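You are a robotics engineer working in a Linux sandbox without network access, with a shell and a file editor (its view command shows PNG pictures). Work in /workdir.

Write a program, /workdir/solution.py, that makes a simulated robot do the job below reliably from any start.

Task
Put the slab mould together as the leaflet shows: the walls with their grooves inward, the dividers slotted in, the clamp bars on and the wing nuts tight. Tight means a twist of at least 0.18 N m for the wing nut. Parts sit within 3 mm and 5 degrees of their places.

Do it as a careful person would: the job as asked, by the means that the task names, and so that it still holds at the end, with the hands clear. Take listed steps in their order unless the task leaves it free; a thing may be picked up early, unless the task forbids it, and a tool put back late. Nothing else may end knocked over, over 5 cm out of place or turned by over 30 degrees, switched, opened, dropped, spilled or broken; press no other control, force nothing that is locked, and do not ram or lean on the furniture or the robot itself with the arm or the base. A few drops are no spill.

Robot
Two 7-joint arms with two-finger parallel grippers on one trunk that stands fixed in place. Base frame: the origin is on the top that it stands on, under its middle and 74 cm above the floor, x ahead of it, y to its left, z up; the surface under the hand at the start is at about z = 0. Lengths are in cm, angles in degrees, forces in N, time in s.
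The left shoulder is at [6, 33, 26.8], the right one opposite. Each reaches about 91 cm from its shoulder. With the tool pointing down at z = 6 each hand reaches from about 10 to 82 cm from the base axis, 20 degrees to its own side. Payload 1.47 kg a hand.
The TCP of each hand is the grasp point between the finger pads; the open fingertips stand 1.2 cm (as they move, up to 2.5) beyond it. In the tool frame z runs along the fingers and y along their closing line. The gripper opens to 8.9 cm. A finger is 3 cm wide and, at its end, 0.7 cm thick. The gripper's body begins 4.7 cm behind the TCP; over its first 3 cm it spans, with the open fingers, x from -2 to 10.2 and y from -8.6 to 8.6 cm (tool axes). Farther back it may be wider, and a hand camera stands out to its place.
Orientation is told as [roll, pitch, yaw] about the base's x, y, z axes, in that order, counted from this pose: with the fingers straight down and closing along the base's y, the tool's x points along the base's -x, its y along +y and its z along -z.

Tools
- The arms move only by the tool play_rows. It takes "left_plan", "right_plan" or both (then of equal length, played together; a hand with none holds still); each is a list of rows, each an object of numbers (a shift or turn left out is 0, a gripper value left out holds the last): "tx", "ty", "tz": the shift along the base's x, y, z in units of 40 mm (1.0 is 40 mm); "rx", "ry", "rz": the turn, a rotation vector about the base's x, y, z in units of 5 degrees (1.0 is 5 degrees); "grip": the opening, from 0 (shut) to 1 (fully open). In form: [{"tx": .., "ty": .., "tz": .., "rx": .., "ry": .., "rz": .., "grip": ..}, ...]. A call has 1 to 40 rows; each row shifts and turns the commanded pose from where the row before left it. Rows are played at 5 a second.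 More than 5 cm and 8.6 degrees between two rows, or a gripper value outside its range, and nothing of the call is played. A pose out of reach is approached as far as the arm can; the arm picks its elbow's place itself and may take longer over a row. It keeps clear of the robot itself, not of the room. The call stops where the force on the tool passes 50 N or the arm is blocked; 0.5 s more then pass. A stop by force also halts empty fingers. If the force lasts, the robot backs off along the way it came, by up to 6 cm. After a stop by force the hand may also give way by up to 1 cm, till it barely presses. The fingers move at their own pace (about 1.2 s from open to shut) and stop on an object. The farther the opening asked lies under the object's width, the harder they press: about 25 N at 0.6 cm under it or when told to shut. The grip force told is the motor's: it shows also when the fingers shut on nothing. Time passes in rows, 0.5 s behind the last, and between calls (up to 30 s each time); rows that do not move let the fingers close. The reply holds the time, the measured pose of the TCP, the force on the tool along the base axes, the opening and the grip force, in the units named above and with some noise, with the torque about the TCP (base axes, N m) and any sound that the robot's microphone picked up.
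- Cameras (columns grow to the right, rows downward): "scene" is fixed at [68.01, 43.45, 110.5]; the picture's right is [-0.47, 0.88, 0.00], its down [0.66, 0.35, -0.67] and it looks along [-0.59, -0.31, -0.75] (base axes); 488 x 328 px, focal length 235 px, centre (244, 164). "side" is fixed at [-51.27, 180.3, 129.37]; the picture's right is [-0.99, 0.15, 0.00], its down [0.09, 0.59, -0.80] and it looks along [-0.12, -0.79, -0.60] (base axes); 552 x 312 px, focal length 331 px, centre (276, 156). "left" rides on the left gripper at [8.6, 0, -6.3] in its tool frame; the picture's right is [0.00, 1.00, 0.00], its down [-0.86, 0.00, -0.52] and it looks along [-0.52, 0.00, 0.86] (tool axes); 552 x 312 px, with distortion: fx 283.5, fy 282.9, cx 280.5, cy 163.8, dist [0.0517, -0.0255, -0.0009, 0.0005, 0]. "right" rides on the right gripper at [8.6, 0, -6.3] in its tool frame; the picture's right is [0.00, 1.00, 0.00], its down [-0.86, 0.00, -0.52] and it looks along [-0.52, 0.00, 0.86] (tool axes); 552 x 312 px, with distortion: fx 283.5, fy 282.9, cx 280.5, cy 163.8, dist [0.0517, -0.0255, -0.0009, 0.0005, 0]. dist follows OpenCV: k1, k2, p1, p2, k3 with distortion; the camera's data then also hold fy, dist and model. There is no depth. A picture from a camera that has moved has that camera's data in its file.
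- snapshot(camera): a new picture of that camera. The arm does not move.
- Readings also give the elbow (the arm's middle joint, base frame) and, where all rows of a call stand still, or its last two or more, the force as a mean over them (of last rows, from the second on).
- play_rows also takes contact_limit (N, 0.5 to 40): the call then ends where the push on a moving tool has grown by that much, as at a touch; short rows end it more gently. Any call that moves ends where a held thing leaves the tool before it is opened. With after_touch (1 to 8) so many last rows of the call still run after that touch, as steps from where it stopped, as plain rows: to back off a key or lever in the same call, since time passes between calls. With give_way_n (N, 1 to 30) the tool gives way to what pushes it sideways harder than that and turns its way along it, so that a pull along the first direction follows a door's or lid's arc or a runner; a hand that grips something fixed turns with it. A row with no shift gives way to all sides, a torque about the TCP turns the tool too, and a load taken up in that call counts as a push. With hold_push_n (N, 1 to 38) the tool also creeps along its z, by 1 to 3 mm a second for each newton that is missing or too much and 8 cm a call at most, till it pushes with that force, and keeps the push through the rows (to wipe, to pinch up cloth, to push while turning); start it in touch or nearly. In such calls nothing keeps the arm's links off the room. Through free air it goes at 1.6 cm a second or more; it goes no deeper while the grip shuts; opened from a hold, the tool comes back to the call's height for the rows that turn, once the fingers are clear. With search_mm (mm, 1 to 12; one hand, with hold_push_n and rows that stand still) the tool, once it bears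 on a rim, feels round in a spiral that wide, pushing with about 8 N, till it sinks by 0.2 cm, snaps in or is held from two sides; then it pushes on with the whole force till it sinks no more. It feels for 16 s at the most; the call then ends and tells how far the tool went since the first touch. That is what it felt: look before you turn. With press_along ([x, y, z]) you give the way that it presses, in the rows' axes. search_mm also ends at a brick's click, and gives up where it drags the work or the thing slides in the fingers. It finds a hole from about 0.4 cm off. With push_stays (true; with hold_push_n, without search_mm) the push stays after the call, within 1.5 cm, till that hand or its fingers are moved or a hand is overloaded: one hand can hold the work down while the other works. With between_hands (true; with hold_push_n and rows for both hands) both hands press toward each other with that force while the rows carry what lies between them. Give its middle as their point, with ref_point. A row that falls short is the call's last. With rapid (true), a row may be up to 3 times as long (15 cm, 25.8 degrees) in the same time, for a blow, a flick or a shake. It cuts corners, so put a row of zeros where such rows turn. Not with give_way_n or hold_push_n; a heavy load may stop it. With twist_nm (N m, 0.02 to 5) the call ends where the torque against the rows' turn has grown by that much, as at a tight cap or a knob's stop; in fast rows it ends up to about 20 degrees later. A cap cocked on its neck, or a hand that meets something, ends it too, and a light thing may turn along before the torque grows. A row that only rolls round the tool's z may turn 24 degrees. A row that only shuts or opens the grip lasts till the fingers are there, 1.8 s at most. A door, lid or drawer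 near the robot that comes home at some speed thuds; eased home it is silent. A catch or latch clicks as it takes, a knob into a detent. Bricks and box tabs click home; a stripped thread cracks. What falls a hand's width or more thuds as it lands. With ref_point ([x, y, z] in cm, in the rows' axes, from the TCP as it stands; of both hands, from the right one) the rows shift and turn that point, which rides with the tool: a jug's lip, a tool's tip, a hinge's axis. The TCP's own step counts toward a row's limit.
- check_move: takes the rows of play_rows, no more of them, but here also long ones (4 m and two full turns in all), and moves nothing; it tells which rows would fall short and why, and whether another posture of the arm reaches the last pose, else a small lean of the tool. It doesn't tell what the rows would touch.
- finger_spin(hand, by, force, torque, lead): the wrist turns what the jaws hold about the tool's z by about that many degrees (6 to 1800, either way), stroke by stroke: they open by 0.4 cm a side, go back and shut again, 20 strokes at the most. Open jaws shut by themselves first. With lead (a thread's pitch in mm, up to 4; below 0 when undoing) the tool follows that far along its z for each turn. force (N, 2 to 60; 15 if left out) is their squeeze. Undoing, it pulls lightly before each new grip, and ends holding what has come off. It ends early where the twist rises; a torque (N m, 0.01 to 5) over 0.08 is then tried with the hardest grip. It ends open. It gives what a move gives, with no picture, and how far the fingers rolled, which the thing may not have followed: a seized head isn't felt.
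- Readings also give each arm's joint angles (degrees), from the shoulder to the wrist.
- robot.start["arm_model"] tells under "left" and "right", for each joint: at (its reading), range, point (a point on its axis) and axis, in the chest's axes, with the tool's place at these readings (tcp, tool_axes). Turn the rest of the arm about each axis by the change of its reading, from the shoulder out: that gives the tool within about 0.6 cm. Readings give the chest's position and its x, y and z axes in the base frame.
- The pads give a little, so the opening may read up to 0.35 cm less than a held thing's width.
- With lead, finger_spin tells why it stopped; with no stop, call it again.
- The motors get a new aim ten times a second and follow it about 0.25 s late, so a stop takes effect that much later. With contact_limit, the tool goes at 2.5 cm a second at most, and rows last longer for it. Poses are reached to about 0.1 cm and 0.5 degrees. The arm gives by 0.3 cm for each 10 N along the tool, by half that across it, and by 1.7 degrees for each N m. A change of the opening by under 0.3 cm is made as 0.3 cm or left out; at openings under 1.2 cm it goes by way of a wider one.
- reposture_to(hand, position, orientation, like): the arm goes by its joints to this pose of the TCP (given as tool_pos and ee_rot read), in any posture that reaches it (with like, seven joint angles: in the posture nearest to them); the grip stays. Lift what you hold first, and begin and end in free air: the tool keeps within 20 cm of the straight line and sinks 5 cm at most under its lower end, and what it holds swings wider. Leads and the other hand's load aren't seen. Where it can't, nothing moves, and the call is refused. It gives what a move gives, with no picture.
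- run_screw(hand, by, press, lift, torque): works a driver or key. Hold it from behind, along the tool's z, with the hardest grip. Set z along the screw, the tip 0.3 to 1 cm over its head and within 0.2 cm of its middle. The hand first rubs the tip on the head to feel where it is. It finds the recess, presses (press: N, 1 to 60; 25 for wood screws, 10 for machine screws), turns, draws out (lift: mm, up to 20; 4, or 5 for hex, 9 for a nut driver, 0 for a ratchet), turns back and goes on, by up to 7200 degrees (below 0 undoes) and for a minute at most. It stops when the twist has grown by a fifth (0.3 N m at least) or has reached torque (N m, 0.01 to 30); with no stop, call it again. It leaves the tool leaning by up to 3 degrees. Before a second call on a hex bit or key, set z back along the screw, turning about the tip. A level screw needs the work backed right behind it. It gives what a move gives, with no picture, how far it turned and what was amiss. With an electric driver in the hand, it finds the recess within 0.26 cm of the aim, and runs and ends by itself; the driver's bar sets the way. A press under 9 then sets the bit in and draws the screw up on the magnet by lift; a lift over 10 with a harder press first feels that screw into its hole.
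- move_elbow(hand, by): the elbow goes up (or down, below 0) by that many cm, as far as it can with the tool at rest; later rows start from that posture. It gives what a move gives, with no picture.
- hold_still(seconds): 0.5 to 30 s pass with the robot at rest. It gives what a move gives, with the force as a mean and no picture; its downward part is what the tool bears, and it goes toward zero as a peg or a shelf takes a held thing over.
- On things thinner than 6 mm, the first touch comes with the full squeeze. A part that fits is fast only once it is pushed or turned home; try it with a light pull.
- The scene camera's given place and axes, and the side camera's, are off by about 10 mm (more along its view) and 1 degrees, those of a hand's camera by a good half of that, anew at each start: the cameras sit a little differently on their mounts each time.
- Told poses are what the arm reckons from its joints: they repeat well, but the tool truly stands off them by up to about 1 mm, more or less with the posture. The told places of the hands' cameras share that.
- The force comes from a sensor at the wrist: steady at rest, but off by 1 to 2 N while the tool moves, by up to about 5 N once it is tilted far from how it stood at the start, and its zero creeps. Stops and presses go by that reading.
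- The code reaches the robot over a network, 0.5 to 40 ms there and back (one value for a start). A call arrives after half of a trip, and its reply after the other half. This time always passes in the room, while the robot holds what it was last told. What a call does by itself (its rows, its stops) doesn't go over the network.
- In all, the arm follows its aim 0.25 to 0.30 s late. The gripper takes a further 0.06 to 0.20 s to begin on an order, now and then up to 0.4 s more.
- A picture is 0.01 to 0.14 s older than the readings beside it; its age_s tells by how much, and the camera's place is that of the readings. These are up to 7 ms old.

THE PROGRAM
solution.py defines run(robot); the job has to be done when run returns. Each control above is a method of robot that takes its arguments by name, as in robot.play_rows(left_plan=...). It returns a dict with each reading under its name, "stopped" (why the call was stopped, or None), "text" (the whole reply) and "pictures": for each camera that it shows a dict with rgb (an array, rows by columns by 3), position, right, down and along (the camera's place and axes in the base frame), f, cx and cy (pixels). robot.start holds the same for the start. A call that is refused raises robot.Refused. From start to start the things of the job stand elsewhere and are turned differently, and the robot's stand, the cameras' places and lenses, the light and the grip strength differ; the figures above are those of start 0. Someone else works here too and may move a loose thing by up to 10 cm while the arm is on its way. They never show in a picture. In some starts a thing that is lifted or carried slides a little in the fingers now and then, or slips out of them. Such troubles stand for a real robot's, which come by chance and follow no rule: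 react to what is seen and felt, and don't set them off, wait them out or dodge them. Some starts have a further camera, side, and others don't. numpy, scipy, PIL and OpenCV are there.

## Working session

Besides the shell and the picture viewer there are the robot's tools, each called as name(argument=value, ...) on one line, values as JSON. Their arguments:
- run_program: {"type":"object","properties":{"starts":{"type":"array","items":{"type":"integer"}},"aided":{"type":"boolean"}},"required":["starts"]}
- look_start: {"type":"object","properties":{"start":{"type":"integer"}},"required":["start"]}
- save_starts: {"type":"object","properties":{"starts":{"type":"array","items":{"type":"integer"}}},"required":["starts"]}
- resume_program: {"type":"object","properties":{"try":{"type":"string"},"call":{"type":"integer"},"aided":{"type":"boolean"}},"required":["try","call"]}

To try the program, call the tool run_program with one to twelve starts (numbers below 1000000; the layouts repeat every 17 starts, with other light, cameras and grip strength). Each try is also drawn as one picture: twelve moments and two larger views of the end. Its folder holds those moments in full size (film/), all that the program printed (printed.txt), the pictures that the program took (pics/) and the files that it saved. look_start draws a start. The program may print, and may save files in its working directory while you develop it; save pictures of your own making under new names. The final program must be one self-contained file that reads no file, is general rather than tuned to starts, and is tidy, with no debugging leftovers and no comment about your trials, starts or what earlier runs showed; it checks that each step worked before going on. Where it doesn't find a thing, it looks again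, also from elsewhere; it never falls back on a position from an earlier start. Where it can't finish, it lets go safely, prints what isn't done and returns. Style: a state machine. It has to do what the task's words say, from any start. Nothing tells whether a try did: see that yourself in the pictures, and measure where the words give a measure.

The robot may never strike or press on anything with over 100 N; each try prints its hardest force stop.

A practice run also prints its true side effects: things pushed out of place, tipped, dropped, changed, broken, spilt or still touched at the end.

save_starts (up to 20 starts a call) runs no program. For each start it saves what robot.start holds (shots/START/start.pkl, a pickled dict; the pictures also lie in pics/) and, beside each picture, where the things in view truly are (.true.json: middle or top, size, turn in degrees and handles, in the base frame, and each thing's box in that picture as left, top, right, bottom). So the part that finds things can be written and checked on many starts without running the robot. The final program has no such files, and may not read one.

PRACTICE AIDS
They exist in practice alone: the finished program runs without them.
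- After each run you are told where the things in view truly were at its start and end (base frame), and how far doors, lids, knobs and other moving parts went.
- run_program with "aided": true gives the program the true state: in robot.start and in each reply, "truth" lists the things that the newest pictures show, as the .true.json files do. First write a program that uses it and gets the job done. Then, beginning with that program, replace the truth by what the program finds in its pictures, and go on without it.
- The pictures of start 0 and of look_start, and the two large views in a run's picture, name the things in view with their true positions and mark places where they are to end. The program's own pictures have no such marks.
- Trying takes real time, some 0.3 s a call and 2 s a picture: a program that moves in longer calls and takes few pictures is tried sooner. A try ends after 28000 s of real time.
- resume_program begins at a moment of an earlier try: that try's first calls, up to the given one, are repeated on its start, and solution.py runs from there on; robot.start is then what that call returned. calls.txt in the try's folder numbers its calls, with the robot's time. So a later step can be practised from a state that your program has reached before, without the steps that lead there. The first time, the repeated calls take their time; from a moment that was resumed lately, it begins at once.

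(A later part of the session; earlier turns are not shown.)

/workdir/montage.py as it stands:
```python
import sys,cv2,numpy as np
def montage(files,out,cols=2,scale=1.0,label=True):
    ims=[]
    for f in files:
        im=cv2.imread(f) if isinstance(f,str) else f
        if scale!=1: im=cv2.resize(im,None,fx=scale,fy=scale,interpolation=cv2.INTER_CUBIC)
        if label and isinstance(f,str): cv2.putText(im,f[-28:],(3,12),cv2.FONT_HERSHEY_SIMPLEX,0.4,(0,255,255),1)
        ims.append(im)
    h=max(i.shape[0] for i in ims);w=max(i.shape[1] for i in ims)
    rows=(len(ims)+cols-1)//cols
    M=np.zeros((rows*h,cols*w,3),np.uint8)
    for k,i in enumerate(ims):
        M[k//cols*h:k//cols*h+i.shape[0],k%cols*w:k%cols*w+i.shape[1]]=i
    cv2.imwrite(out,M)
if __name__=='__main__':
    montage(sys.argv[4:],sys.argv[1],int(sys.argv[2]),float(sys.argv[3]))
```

View /workdir/tmp/m.png

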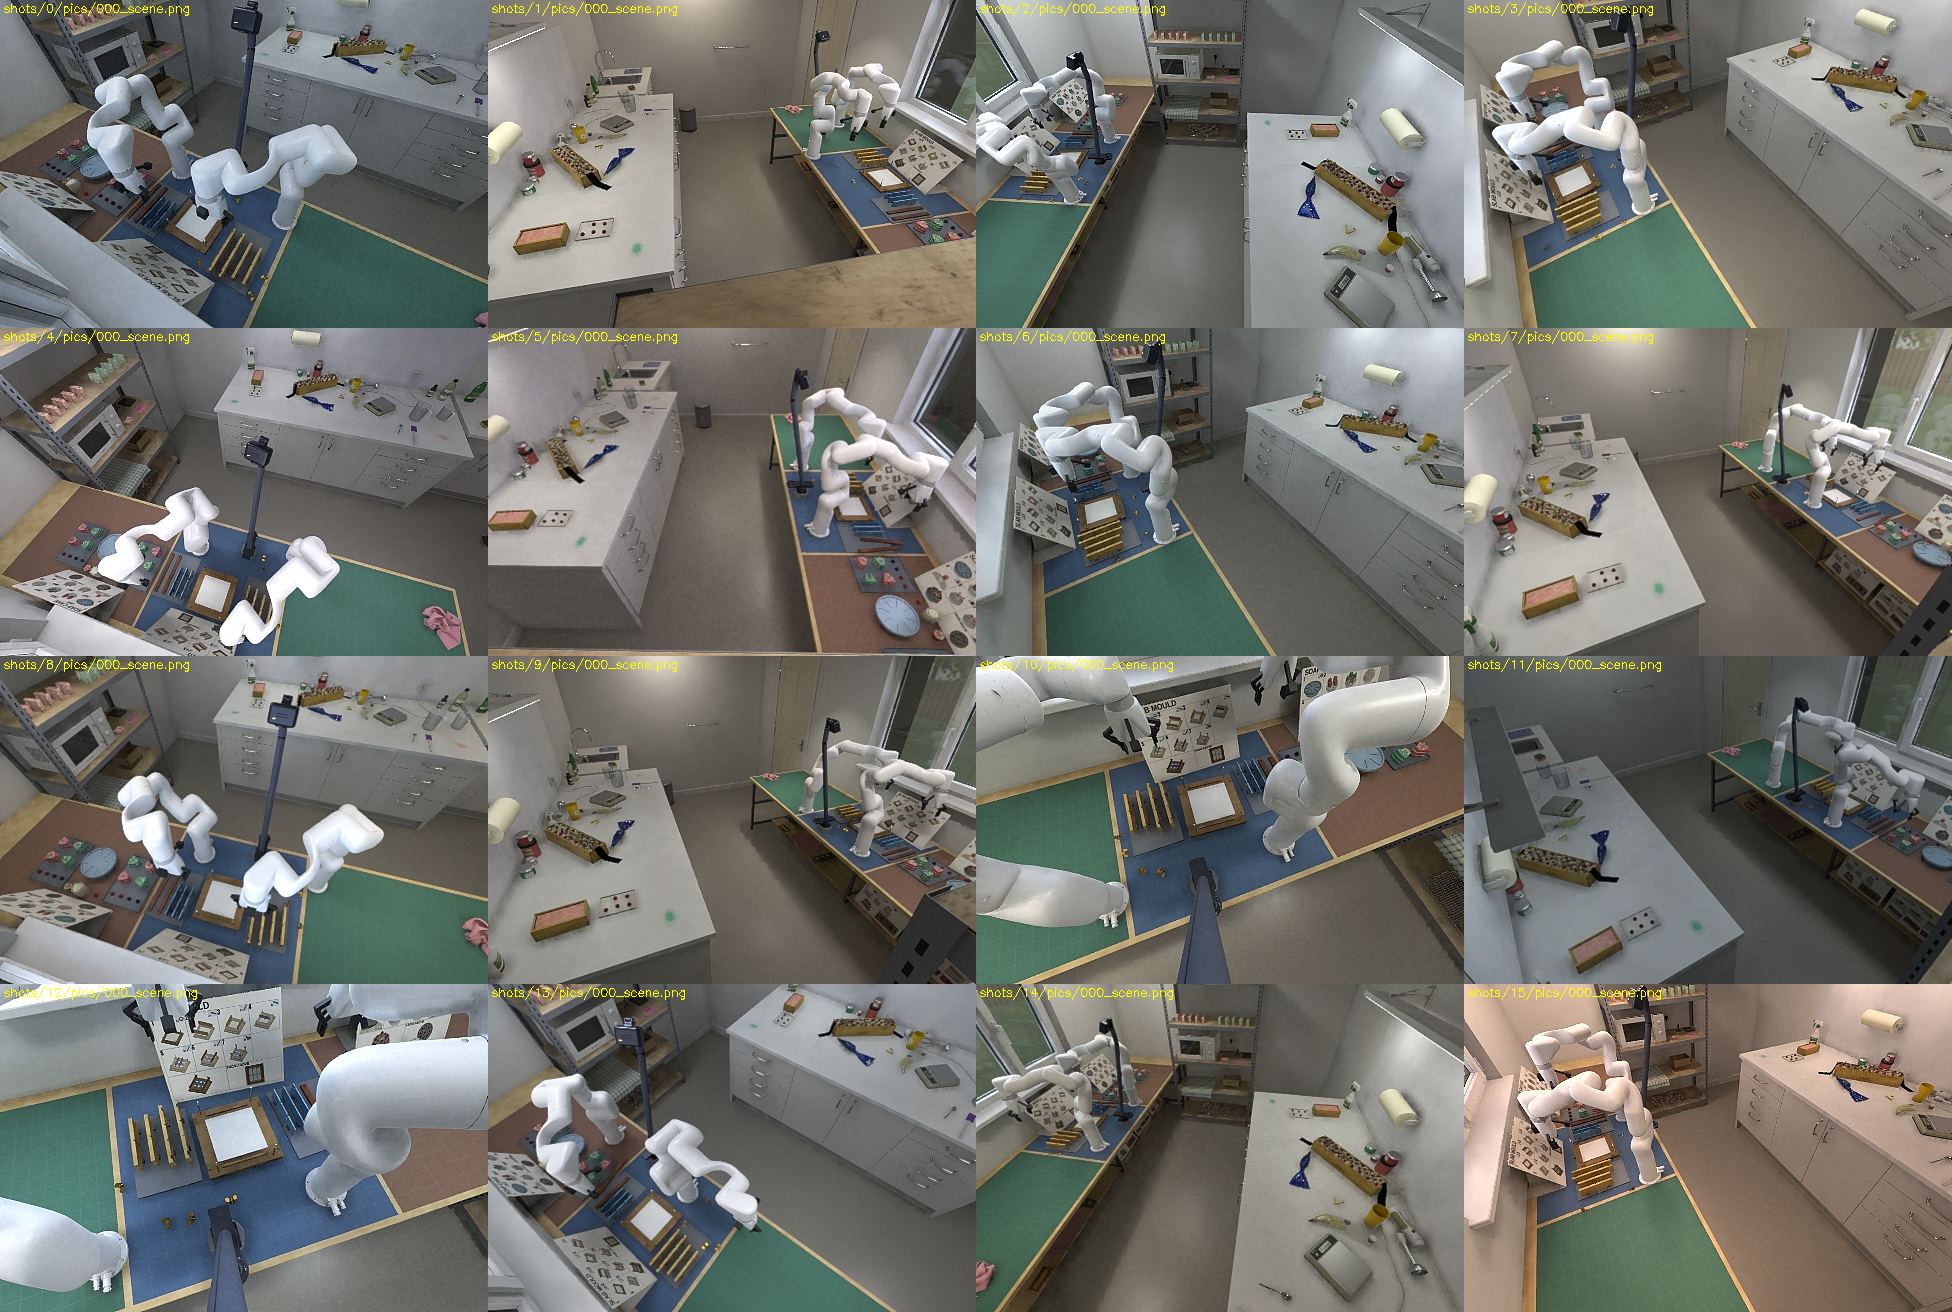

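View /workdir/tmp/m2.png

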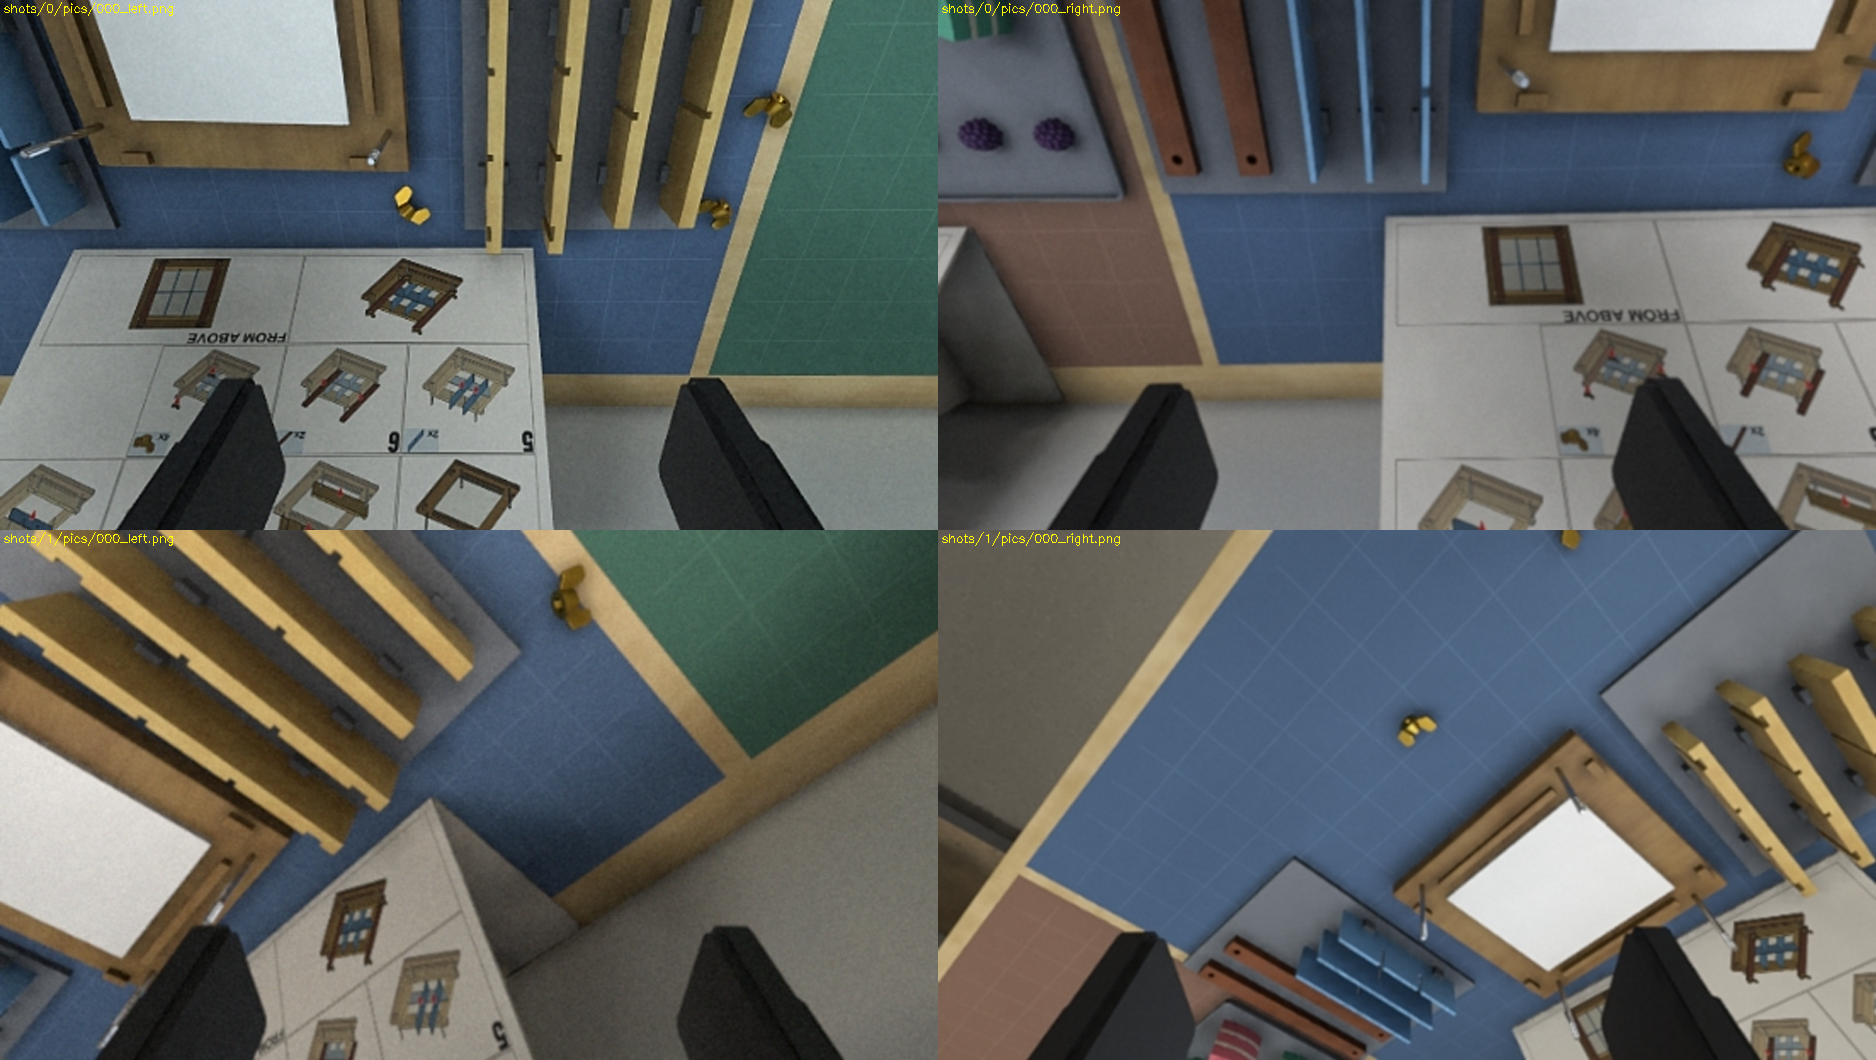

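```bash
cd /workdir; cat > base_lib.py <<'E'
import numpy as np, cv2, math, json, pickle
from scipy.spatial.transform import Rotation as Rot
R0=np.diag([-1.,1.,-1.])
def rot_of(rpy): return Rot.from_euler('xyz',rpy,degrees=True).as_matrix()@R0
def rpy_of(R): return Rot.from_matrix(R@R0.T).as_euler('xyz',degrees=True)
class Bot:
    def __init__(s,robot):
        s.r=robot; s.last=robot.start
    def pose(s,h):
        return np.array(s.last[h+'_tool_pos'],float), rot_of(s.last[h+'_ee_rot'])
    def rows(s,h,p,R,grip=None,step=4.0,rstep=8.0):
        p0,Ra=s.pose(h)
        d=np.array(p,float)-p0; rv=np.degrees(Rot.from_matrix(R@Ra.T).as_rotvec())
        n=max(1,int(math.ceil(max(np.linalg.norm(d)/step,np.linalg.norm(rv)/rstep))))
        row=dict(tx=d[0]/4/n,ty=d[1]/4/n,tz=d[2]/4/n,rx=rv[0]/5/n,ry=rv[1]/5/n,rz=rv[2]/5/n)
        row={k:float(v) for k,v in row.items()}
        if grip is not None: row['grip']=float(grip)
        return [dict(row) for _ in range(n)]
    def play(s,h,rows,**kw):
        for i in range(0,len(rows),40):
            s.last=s.r.play_rows(**{h+'_plan':rows[i:i+40]},**kw)
            if s.last['stopped']: print('STOP',s.last['stopped']); break
        return s.last
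    def go(s,h,p,rpy,grip=None,step=4.0,rstep=8.0,**kw):
        R=rot_of(rpy) if np.ndim(rpy)==1 else rpy
        r=s.play(h,s.rows(h,p,R,grip,step,rstep),**kw)
        print('go',h,np.round(p,2),np.round(rpy_of(R),1),'->',r[h+'_tool_pos'],r[h+'_ee_rot'],r[h+'_joint angles'],'F',r[h+'_contact_force'],'w',r[h+'_gripper_width'],r['clock'])
        return r
    def snap(s,c):
        r=s.r.snapshot(camera=c); return r['pictures'][c]
E
cat base_lib.py > solution.py; cat >> solution.py <<'E'
def run(robot):
    b=Bot(robot)
    print(robot.start.get('truth'))
    print([a for a in dir(robot) if not a.startswith('_')])
    r=b.go('right',[35,-40,35],[0,0,0])
    print(r['text']); print(list(r.keys())); print(list(r['pictures']))
    b.go('left',[38,-2,30],[0,-25,0]); b.snap('left')
    r=robot.snapshot(camera='left'); print(r['text'],list(r.keys()))
    b.go('left',[42,7,26],[0,-30,0]); b.snap('left')
    b.go('left',[42,-10,26],[0,-30,0]); b.snap('left')
    b.go('left',[42,7,18],[0,-30,0]); b.snap('left')
    b.go('left',[42,-8,18],[0,-30,0]); b.snap('left')
    b.go('left',[28,-4,30],[0,20,0]); b.snap('left')
    b.go('left',[28,-4,18],[0,20,0]); b.snap('left')
    b.go('left',[33,22,20],[0,20,0]); b.snap('left')
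    b.go('left',[25,15,35],[0,30,0]); b.snap('left')
    b.go('right',[33,-29,18],[0,20,0]); b.snap('right')
E
```

```text
(no output)
```

run_program(starts=[0], aided=true)

```text
start 0: the program ran to its end; ended at 20 s after 22 calls; force stops 0; side effects: none; picture: runs/002_start0/film.png
truly, at the start (base frame, cm): slab mould base middle [28.8, -4.2, 4.7], turned 179.0 degrees; long wall middle [35.9, 20.0, 3.3], turned -180.0 degrees; short wall middle [35.9, 30.0, 3.3], turned -180.0 degrees; one-slot divider middle [35.9, -23.9, 3.0], turned -180.0 degrees; clamp bar middle [32.9, -32.4, 1.4], turned -180.0 degrees; long wall middle [35.9, 15.0, 3.3], turned -180.0 degrees; short wall middle [35.9, 25.0, 3.3], turned -180.0 degrees; one-slot divider middle [35.9, -27.6, 3.0], turned -180.0 degrees; clamp bar middle [32.9, -37.6, 1.4], turned -180.0 degrees; two-slot divider middle [35.9, -20.2, 3.0], turned -180.0 degrees; wing nut middle [45.4, 34.6, 0.6], turned 52.0 degrees; wing nut middle [44.7, 7.8, 0.6], turned -144.0 degrees; wing nut middle [36.7, 36.7, 0.6], turned 69.0 degrees; parts holder middle [32.9, -29.2, 1.0], turned -90.0 degrees; leaflet middle [58.6, -2.1, 13.3], turned -90.0 degrees; parts holder middle [32.9, 22.5, 1.0], turned -90.0 degrees
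truly, at the end (base frame, cm): slab mould base middle [28.8, -4.2, 4.7], turned 179.0 degrees; long wall middle [35.9, 20.0, 3.3], turned -180.0 degrees; short wall middle [35.9, 30.0, 3.3], turned -180.0 degrees; one-slot divider middle [35.9, -23.9, 3.0], turned -180.0 degrees; clamp bar middle [32.9, -32.4, 1.4], turned -180.0 degrees; long wall middle [35.9, 15.0, 3.3], turned -180.0 degrees; short wall middle [35.9, 25.0, 3.3], turned -180.0 degrees; one-slot divider middle [35.9, -27.6, 3.0], turned -180.0 degrees; clamp bar middle [32.9, -37.6, 1.4], turned -180.0 degrees; two-slot divider middle [35.9, -20.2, 3.0], turned -180.0 degrees; wing nut middle [8.0, 6.3, 0.6], turned 53.0 degrees; wing nut middle [45.4, 34.6, 0.6], turned 52.0 degrees; wing nut middle [44.7, 7.8, 0.6], turned -144.0 degrees; wing nut middle [36.7, 36.7, 0.6], turned 69.0 degrees; parts holder middle [32.9, -29.2, 1.0], turned -90.0 degrees; green cake slice middle [33.1, -48.6, 3.1], turned 90.0 degrees
.0]
right_ee_rot: [0.1, -0.1, 0.0]
right_contact_force: [0.0, -0.1, -0.1]
right_wrist_torque: [0.02, 0.0, 0.0]
right_gripper_width: 8.87
right_grasp_force: 0.0
right_joint angles: [60.6, -57.9, -40.4, 125.0, -34.3, 102.8, -152.4]
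right_elbow: [-2.2, -54.5, 45.7]
right joints allow a turn about the tool's z of: [360.0, -70.0]
chest position: [0.01, 0.0, 26.81]
chest axes: [[1.0, -0.0001, 0.0], [0.0001, 1.0, 0.0], [0.0, 0.0, 1.0]]
['stopped', 'text', 'clock', 'left_tool_pos', 'left_ee_rot', 'left_contact_force', 'left_wrist_torque', 'left_gripper_width', 'left_grasp_force', 'left_joint angles', 'left_elbow', 'right_tool_pos', 'right_ee_rot', 'right_contact_force', 'right_wrist_torque', 'right_gripper_width', 'right_grasp_force', 'right_joint angles', 'right_elbow', "right joints allow a turn about the tool's z of", 'chest position', 'chest axes', 'truth', 'pictures']
[]
go left [38 -2 30] [  0. -25.   0.] -> [37.95, -2.06, 30.02] [0.0, -24.8, -0.1] [62.7, -11.9, -6.2, 123.2, -26.2, 57.1, -111.4] F [0.2, 0.2, 1.3] w 8.87 3.5
taken ['stopped', 'text', 'taken', 'truth', 'pictures']
go left [42  7 26] [  0. -30.   0.] -> [42.01, 7.08, 25.94] [0.1, -30.1, 0.0] [55.5, -20.7, -11.6, 139.9, -36.8, 43.7, -112.7] F [0.3, -0.7, 1.4] w 8.87 4.7
go left [ 42 -10  26] [  0. -30.   0.] -> [42.07, -10.02, 25.99] [-0.2, -30.2, 0.2] [60.3, 5.4, -2.4, 112.2, -33.2, 50.3, -103.0] F [0.3, -0.3, 1.4] w 8.87 7.2
go left [42  7 18] [  0. -30.   0.] -> [42.0, 7.1, 18.08] [0.1, -30.0, -0.2] [55.0, -13.1, -14.3, 146.1, -46.7, 31.2, -102.3] F [0.0, -0.6, 1.2] w 8.87 9.0
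go left [42 -8 18] [  0. -30.   0.] -> [42.01, -8.19, 17.97] [0.2, -30.0, -0.2] [60.8, 8.5, -5.4, 121.4, -39.4, 39.1, -95.9] F [0.3, -0.6, 1.1] w 8.87 10.4
go left [28 -4 30] [ 0. 20.  0.] -> [28.05, -3.88, 30.04] [-0.5, 20.1, 0.0] [54.2, 0.0, -3.9, 104.7, 15.6, 88.2, -131.9] F [0.1, 0.0, -0.6] w 8.87 12.5
go left [28 -4 18] [ 0. 20.  0.] -> [27.98, -4.13, 17.94] [0.4, 19.9, 0.2] [53.7, 5.3, -2.1, 118.3, 16.5, 70.2, -135.8] F [-0.4, 0.0, -0.8] w 8.87 14.7
go left [33 22 20] [ 0. 20.  0.] -> [32.94, 22.1, 20.03] [0.1, 19.9, 0.1] [41.2, -18.6, -22.0, 137.6, 0.2, 78.5, -158.6] F [-0.2, -0.3, -0.5] w 8.87 16.8
go left [25 15 35] [ 0. 30.  0.] -> [25.02, 14.91, 34.91] [0.2, 30.0, 0.0] [46.4, -21.7, -13.9, 118.2, 11.8, 107.8, -144.3] F [-0.4, 0.1, -1.5] w 8.87 18.4
go right [ 33 -29  18] [ 0. 20.  0.] -> [33.04, -28.98, 18.01] [-0.1, 20.0, 0.0] [76.2, -41.6, -61.1, 140.3, -26.3, 84.2, -143.8] F [-0.5, -0.6, -0.2] w 8.87 20.4
```

```bash
cd /workdir; ls runs/002_start0 runs/002_start0/*/; head -c 5000 runs/002_start0/printed.txt; cat runs/002_start0/calls.txt
```

```text
runs/002_start0:
calls.txt
film
film.png
pics
printed.txt
solution.py

runs/002_start0/film/:
00_0s.png
01_0s.png
02_7s.png
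03_7s.png
04_7s.png
05_13s.png
06_13s.png
07_18s.png
08_18s.png
09_18s.png
10_20s.png
11_20s.png

runs/002_start0/pics/:
000_left.json
000_left.png
000_right.json
000_right.png
000_scene.json
000_scene.png
000_side.json
000_side.png
003_left.json
003_left.png
004_left.json
004_left.png
006_left.json
006_left.png
009_left.json
009_left.png
011_left.json
011_left.png
013_left.json
013_left.png
016_left.json
016_left.png
018_left.json
018_left.png
020_left.json
020_left.png
023_left.json
023_left.png
025_right.json
025_right.png
[{'name': 'slab mould base', 'centre': [28.8, -4.2, 4.7], 'size': [24.4, 24.8, 9.4], 'yaw': 179.0, 'tilt': 0, 'foot_top_z': [0.0, 9.4]}, {'name': 'long wall', 'centre': [35.9, 20.0, 3.3], 'size': [21.6, 1.2, 5.0], 'yaw': -180.0, 'tilt': 0, 'foot_top_z': [0.8, 5.8]}, {'name': 'short wall', 'centre': [35.9, 30.0, 3.3], 'size': [17.1, 1.2, 5.0], 'yaw': -180.0, 'tilt': 0, 'foot_top_z': [0.8, 5.8]}, {'name': 'one-slot divider', 'centre': [35.9, -23.9, 3.0], 'size': [17.1, 0.4, 4.4], 'yaw': -180.0, 'tilt': 0, 'foot_top_z': [0.8, 5.2]}, {'name': 'clamp bar', 'centre': [32.9, -32.4, 1.4], 'size': [24.4, 2.2, 1.2], 'yaw': -180.0, 'tilt': 0, 'foot_top_z': [0.8, 2.0]}, {'name': 'long wall', 'centre': [35.9, 15.0, 3.3], 'size': [21.6, 1.2, 5.0], 'yaw': -180.0, 'tilt': 0, 'foot_top_z': [0.8, 5.8]}, {'name': 'short wall', 'centre': [35.9, 25.0, 3.3], 'size': [17.1, 1.2, 5.0], 'yaw': -180.0, 'tilt': 0, 'foot_top_z': [0.8, 5.8]}, {'name': 'one-slot divider', 'centre': [35.9, -27.6, 3.0], 'size': [17.1, 0.4, 4.4], 'yaw': -180.0, 'tilt': 0, 'foot_top_z': [0.8, 5.2]}, {'name': 'clamp bar', 'centre': [32.9, -37.6, 1.4], 'size': [24.4, 2.2, 1.2], 'yaw': -180.0, 'tilt': 0, 'foot_top_z': [0.8, 2.0]}, {'name': 'two-slot divider', 'centre': [35.9, -20.2, 3.0], 'size': [17.5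, 0.4, 4.4], 'yaw': -180.0, 'tilt': 0, 'foot_top_z': [0.8, 5.2]}, {'name': 'wing nut', 'centre': [45.4, 34.6, 0.6], 'size': [3.5, 1.7, 2.1], 'yaw': 52.0, 'tilt': 115, 'foot_top_z': [-0.6, 1.8]}, {'name': 'wing nut', 'centre': [44.7, 7.8, 0.6], 'size': [3.5, 1.7, 2.1], 'yaw': -144.0, 'tilt': 115, 'foot_top_z': [-0.6, 1.8]}, {'name': 'wing nut', 'centre': [36.7, 36.7, 0.6], 'size': [3.5, 1.7, 2.1], 'yaw': 69.0, 'tilt': 115, 'foot_top_z': [-0.6, 1.8]}, {'name': 'parts holder', 'centre': [32.9, -29.2, 1.0], 'size': [21.5, 28.0, 2.0], 'yaw': -90.0, 'tilt': 0, 'foot_top_z': [0.0, 2.0]}, {'name': 'leaflet', 'centre': [58.6, -2.1, 13.3], 'size': [42.0, 19.3, 26.5], 'yaw': -90.0, 'tilt': 0, 'foot_top_z': [0.0, 26.5]}, {'name': 'parts holder', 'centre': [32.9, 22.5, 1.0], 'size': [20.0, 28.0, 2.0], 'yaw': -90.0, 'tilt': 0, 'foot_top_z': [0.0, 2.0]}]
['Refused', 'start']
go right [ 35 -40  35] [0. 0. 0.] -> [34.92, -40.03, 35.0] [0.1, -0.1, 0.0] [60.6, -57.9, -40.4, 125.0, -34.3, 102.8, -152.4] F [0.0, -0.1, -0.1] w 8.87 1.9
clock: 1.9
left_tool_pos: [36.73, 13.49, 33.94]
left_ee_rot: [0.0, 0.0, 0.0]
left_contact_force: [0.1, -0.2, 0.0]
left_wrist_torque: [0.02, 0.02, 0.0]
left_gripper_width: 8.87
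left_grasp_force: 0.1
left_joint angles: [61.2, -24.5, -22.8, 120.4, -9.3, 82.5, -138.5]
left_elbow: [4.01, 40.81, 55.5]
right_tool_pos: [34.92, -40.03, 35.0]
right_ee_rot: [0.1, -0.1, 0.0]
right_contact_force: [0.0, -0.1, -0.1]
right_wrist_torque: [0.02, 0.0, 0.0]
right_gripper_width: 8.87
right_grasp_force: 0.0
right_joint angles: [60.6, -57.9, -40.4, 125.0, -34.3, 102.8, -152.4]
right_elbow: [-2.2, -54.5, 45.7]
right joints allow a turn about the tool's z of: [360.0, -70.0]
chest position: [0.01, 0.0, 26.81]
chest axes: [[1.0, -0.0001, 0.0], [0.0001, 1.0, 0.0], [0.0, 0.0, 1.0]]
['stopped', 'text', 'clock', 'left_tool_pos', 'left_ee_rot', 'left_contact_force', 'left_wrist_torque', 'left_gripper_width', 'left_grasp_force', 'left_joint angles', 'left_elbow', 'right_tool_pos', 'right_ee_rot', 'right_contact_force', 'right_wrist_torque', 'right_gripper_width', 'right_grasp_force', 'right_joint angles', 'right_elbow', "right joints allow a turn about the tool's z of", 'chest position', 'chest axes', 'truth', 'pictures']
[]
go left [38 -2 30] [  0. -25.   0.] -> [37.95, -2.06, 30.02] [0.0, -24.8, -0.1] [62.7, -11.9, -6.2, 123.2, -26.2, 57.1, -111.4] F [0.2, 0.2, 1.3] w 8.87 3.5
taken ['stopped', 'text', 'taken', 'truth', 'pictures']
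go left [42  7 26] [  0. -30.   0.] -> [42.01, 7.08, 25.94] [0.1, -30.1, 0.0] [55.5, -20.7, -11.6, 139.9, -36.8, 43.7, -112.7] F [0.3, -0.7, 1.4] w 8.87 4.7
go left [ 42 -10  26] [  0. -30.   0.] -> [42.07, -10.02, 25.99] [-0.2, -30.2, 0.2] [60.3, 5.4, -2.4, 112.2, -33.2, 50.3, -103.0] F [0.3, -0.3, 1.4] w 8.87 7.2
go left [42  7 18] [  0. -30.   0.] -> [42.0, 7.1, 18.08] [0.1, -30.0, -0.2] [55.0, -13.1, -14.3, 146.1, -46.7, 31.2, -102.3] F [0.0, -0.6, 1.2] w 8.87 9.0
go left [42 -8 18] [  0. -30.   0.] -> [42.01, -8.19, 17.97] [0.2, -30.0, -0.2] [60.8, 8.5, -5.4, 121.4, -39.4, 39.1, -95.9] F [0.3, -0.6, 1.1] w 8.87 10.4
go left [28 -4 30] [ 0. 20.  0.] -> [28.05, -3.88, 30.04] [-0.5, 20.1, 0.0] [54.2, 0.0, -3.9, 104.7, 15.6, 88.2, -131.9] F [0.1, 0.0, -0.6] w 8.87 12.5
go left [28 -4 18] [ 0. 20.  0.] -> [27.98, -4.13, 17.94] [0.4, 19.9, 0.2] [53.7, 5.3, -2.1, 118.3, 16.5, 70.2, -135.8] F [-0.4, 0.0, -0.8] w 8.87 14.7
go left [33 22 20] [ 0. 20.  0.] -> [32.94, 22.1, 20.03] [0.1, 19.9, 0.1] [41.2, -18.6, -22.0, 137.6, 0.2, 78.5, -158.6] F [-0.2, -0.3, -0.5] w 8.87 16.8
go left [25 15 35] [ 0. 30.  0.] -> [25.02, 14.91, 34.91] [0.2, 30.0, 0.0] [46.4, -21.7, -13.9, 118.2, 11.8, 107.8, -144.3] F [-0.4, 0.1, -1.5] w 8.87 18.4
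go right [ 33 -29  18] [ 0. 20.  1 1.9 s play_rows
2 3.5 s play_rows
3 3.5 s snapshot
4 3.6 s snapshot
5 4.7 s play_rows
6 4.8 s snapshot
7 7.2 s play_rows
8 7.2 s snapshot
9 9.0 s play_rows
10 9.0 s snapshot
11 10.4 s play_rows
12 10.4 s snapshot
13 12.5 s play_rows
14 12.6 s snapshot
15 14.7 s play_rows
16 14.8 s snapshot
17 16.8 s play_rows
18 16.9 s snapshot
19 18.4 s play_rows
20 18.4 s snapshot
21 20.4 s play_rows
22 20.4 s snapshot
```

```bash
cd /workdir; python3 - <<'E'
import cv2
from montage import montage
P='runs/002_start0/pics/'
r=lambda n: cv2.rotate(cv2.imread(P+n+'.png'),cv2.ROTATE_180)
montage([r('003_left'),r('006_left'),r('009_left'),r('011_left'),r('013_left')],'tmp/m.png',2,1.8)
montage([r('016_left'),r('018_left'),r('020_left'),r('023_left'),r('025_right')],'tmp/m2.png',2,1.8)
E
```

```text
(no output)
```

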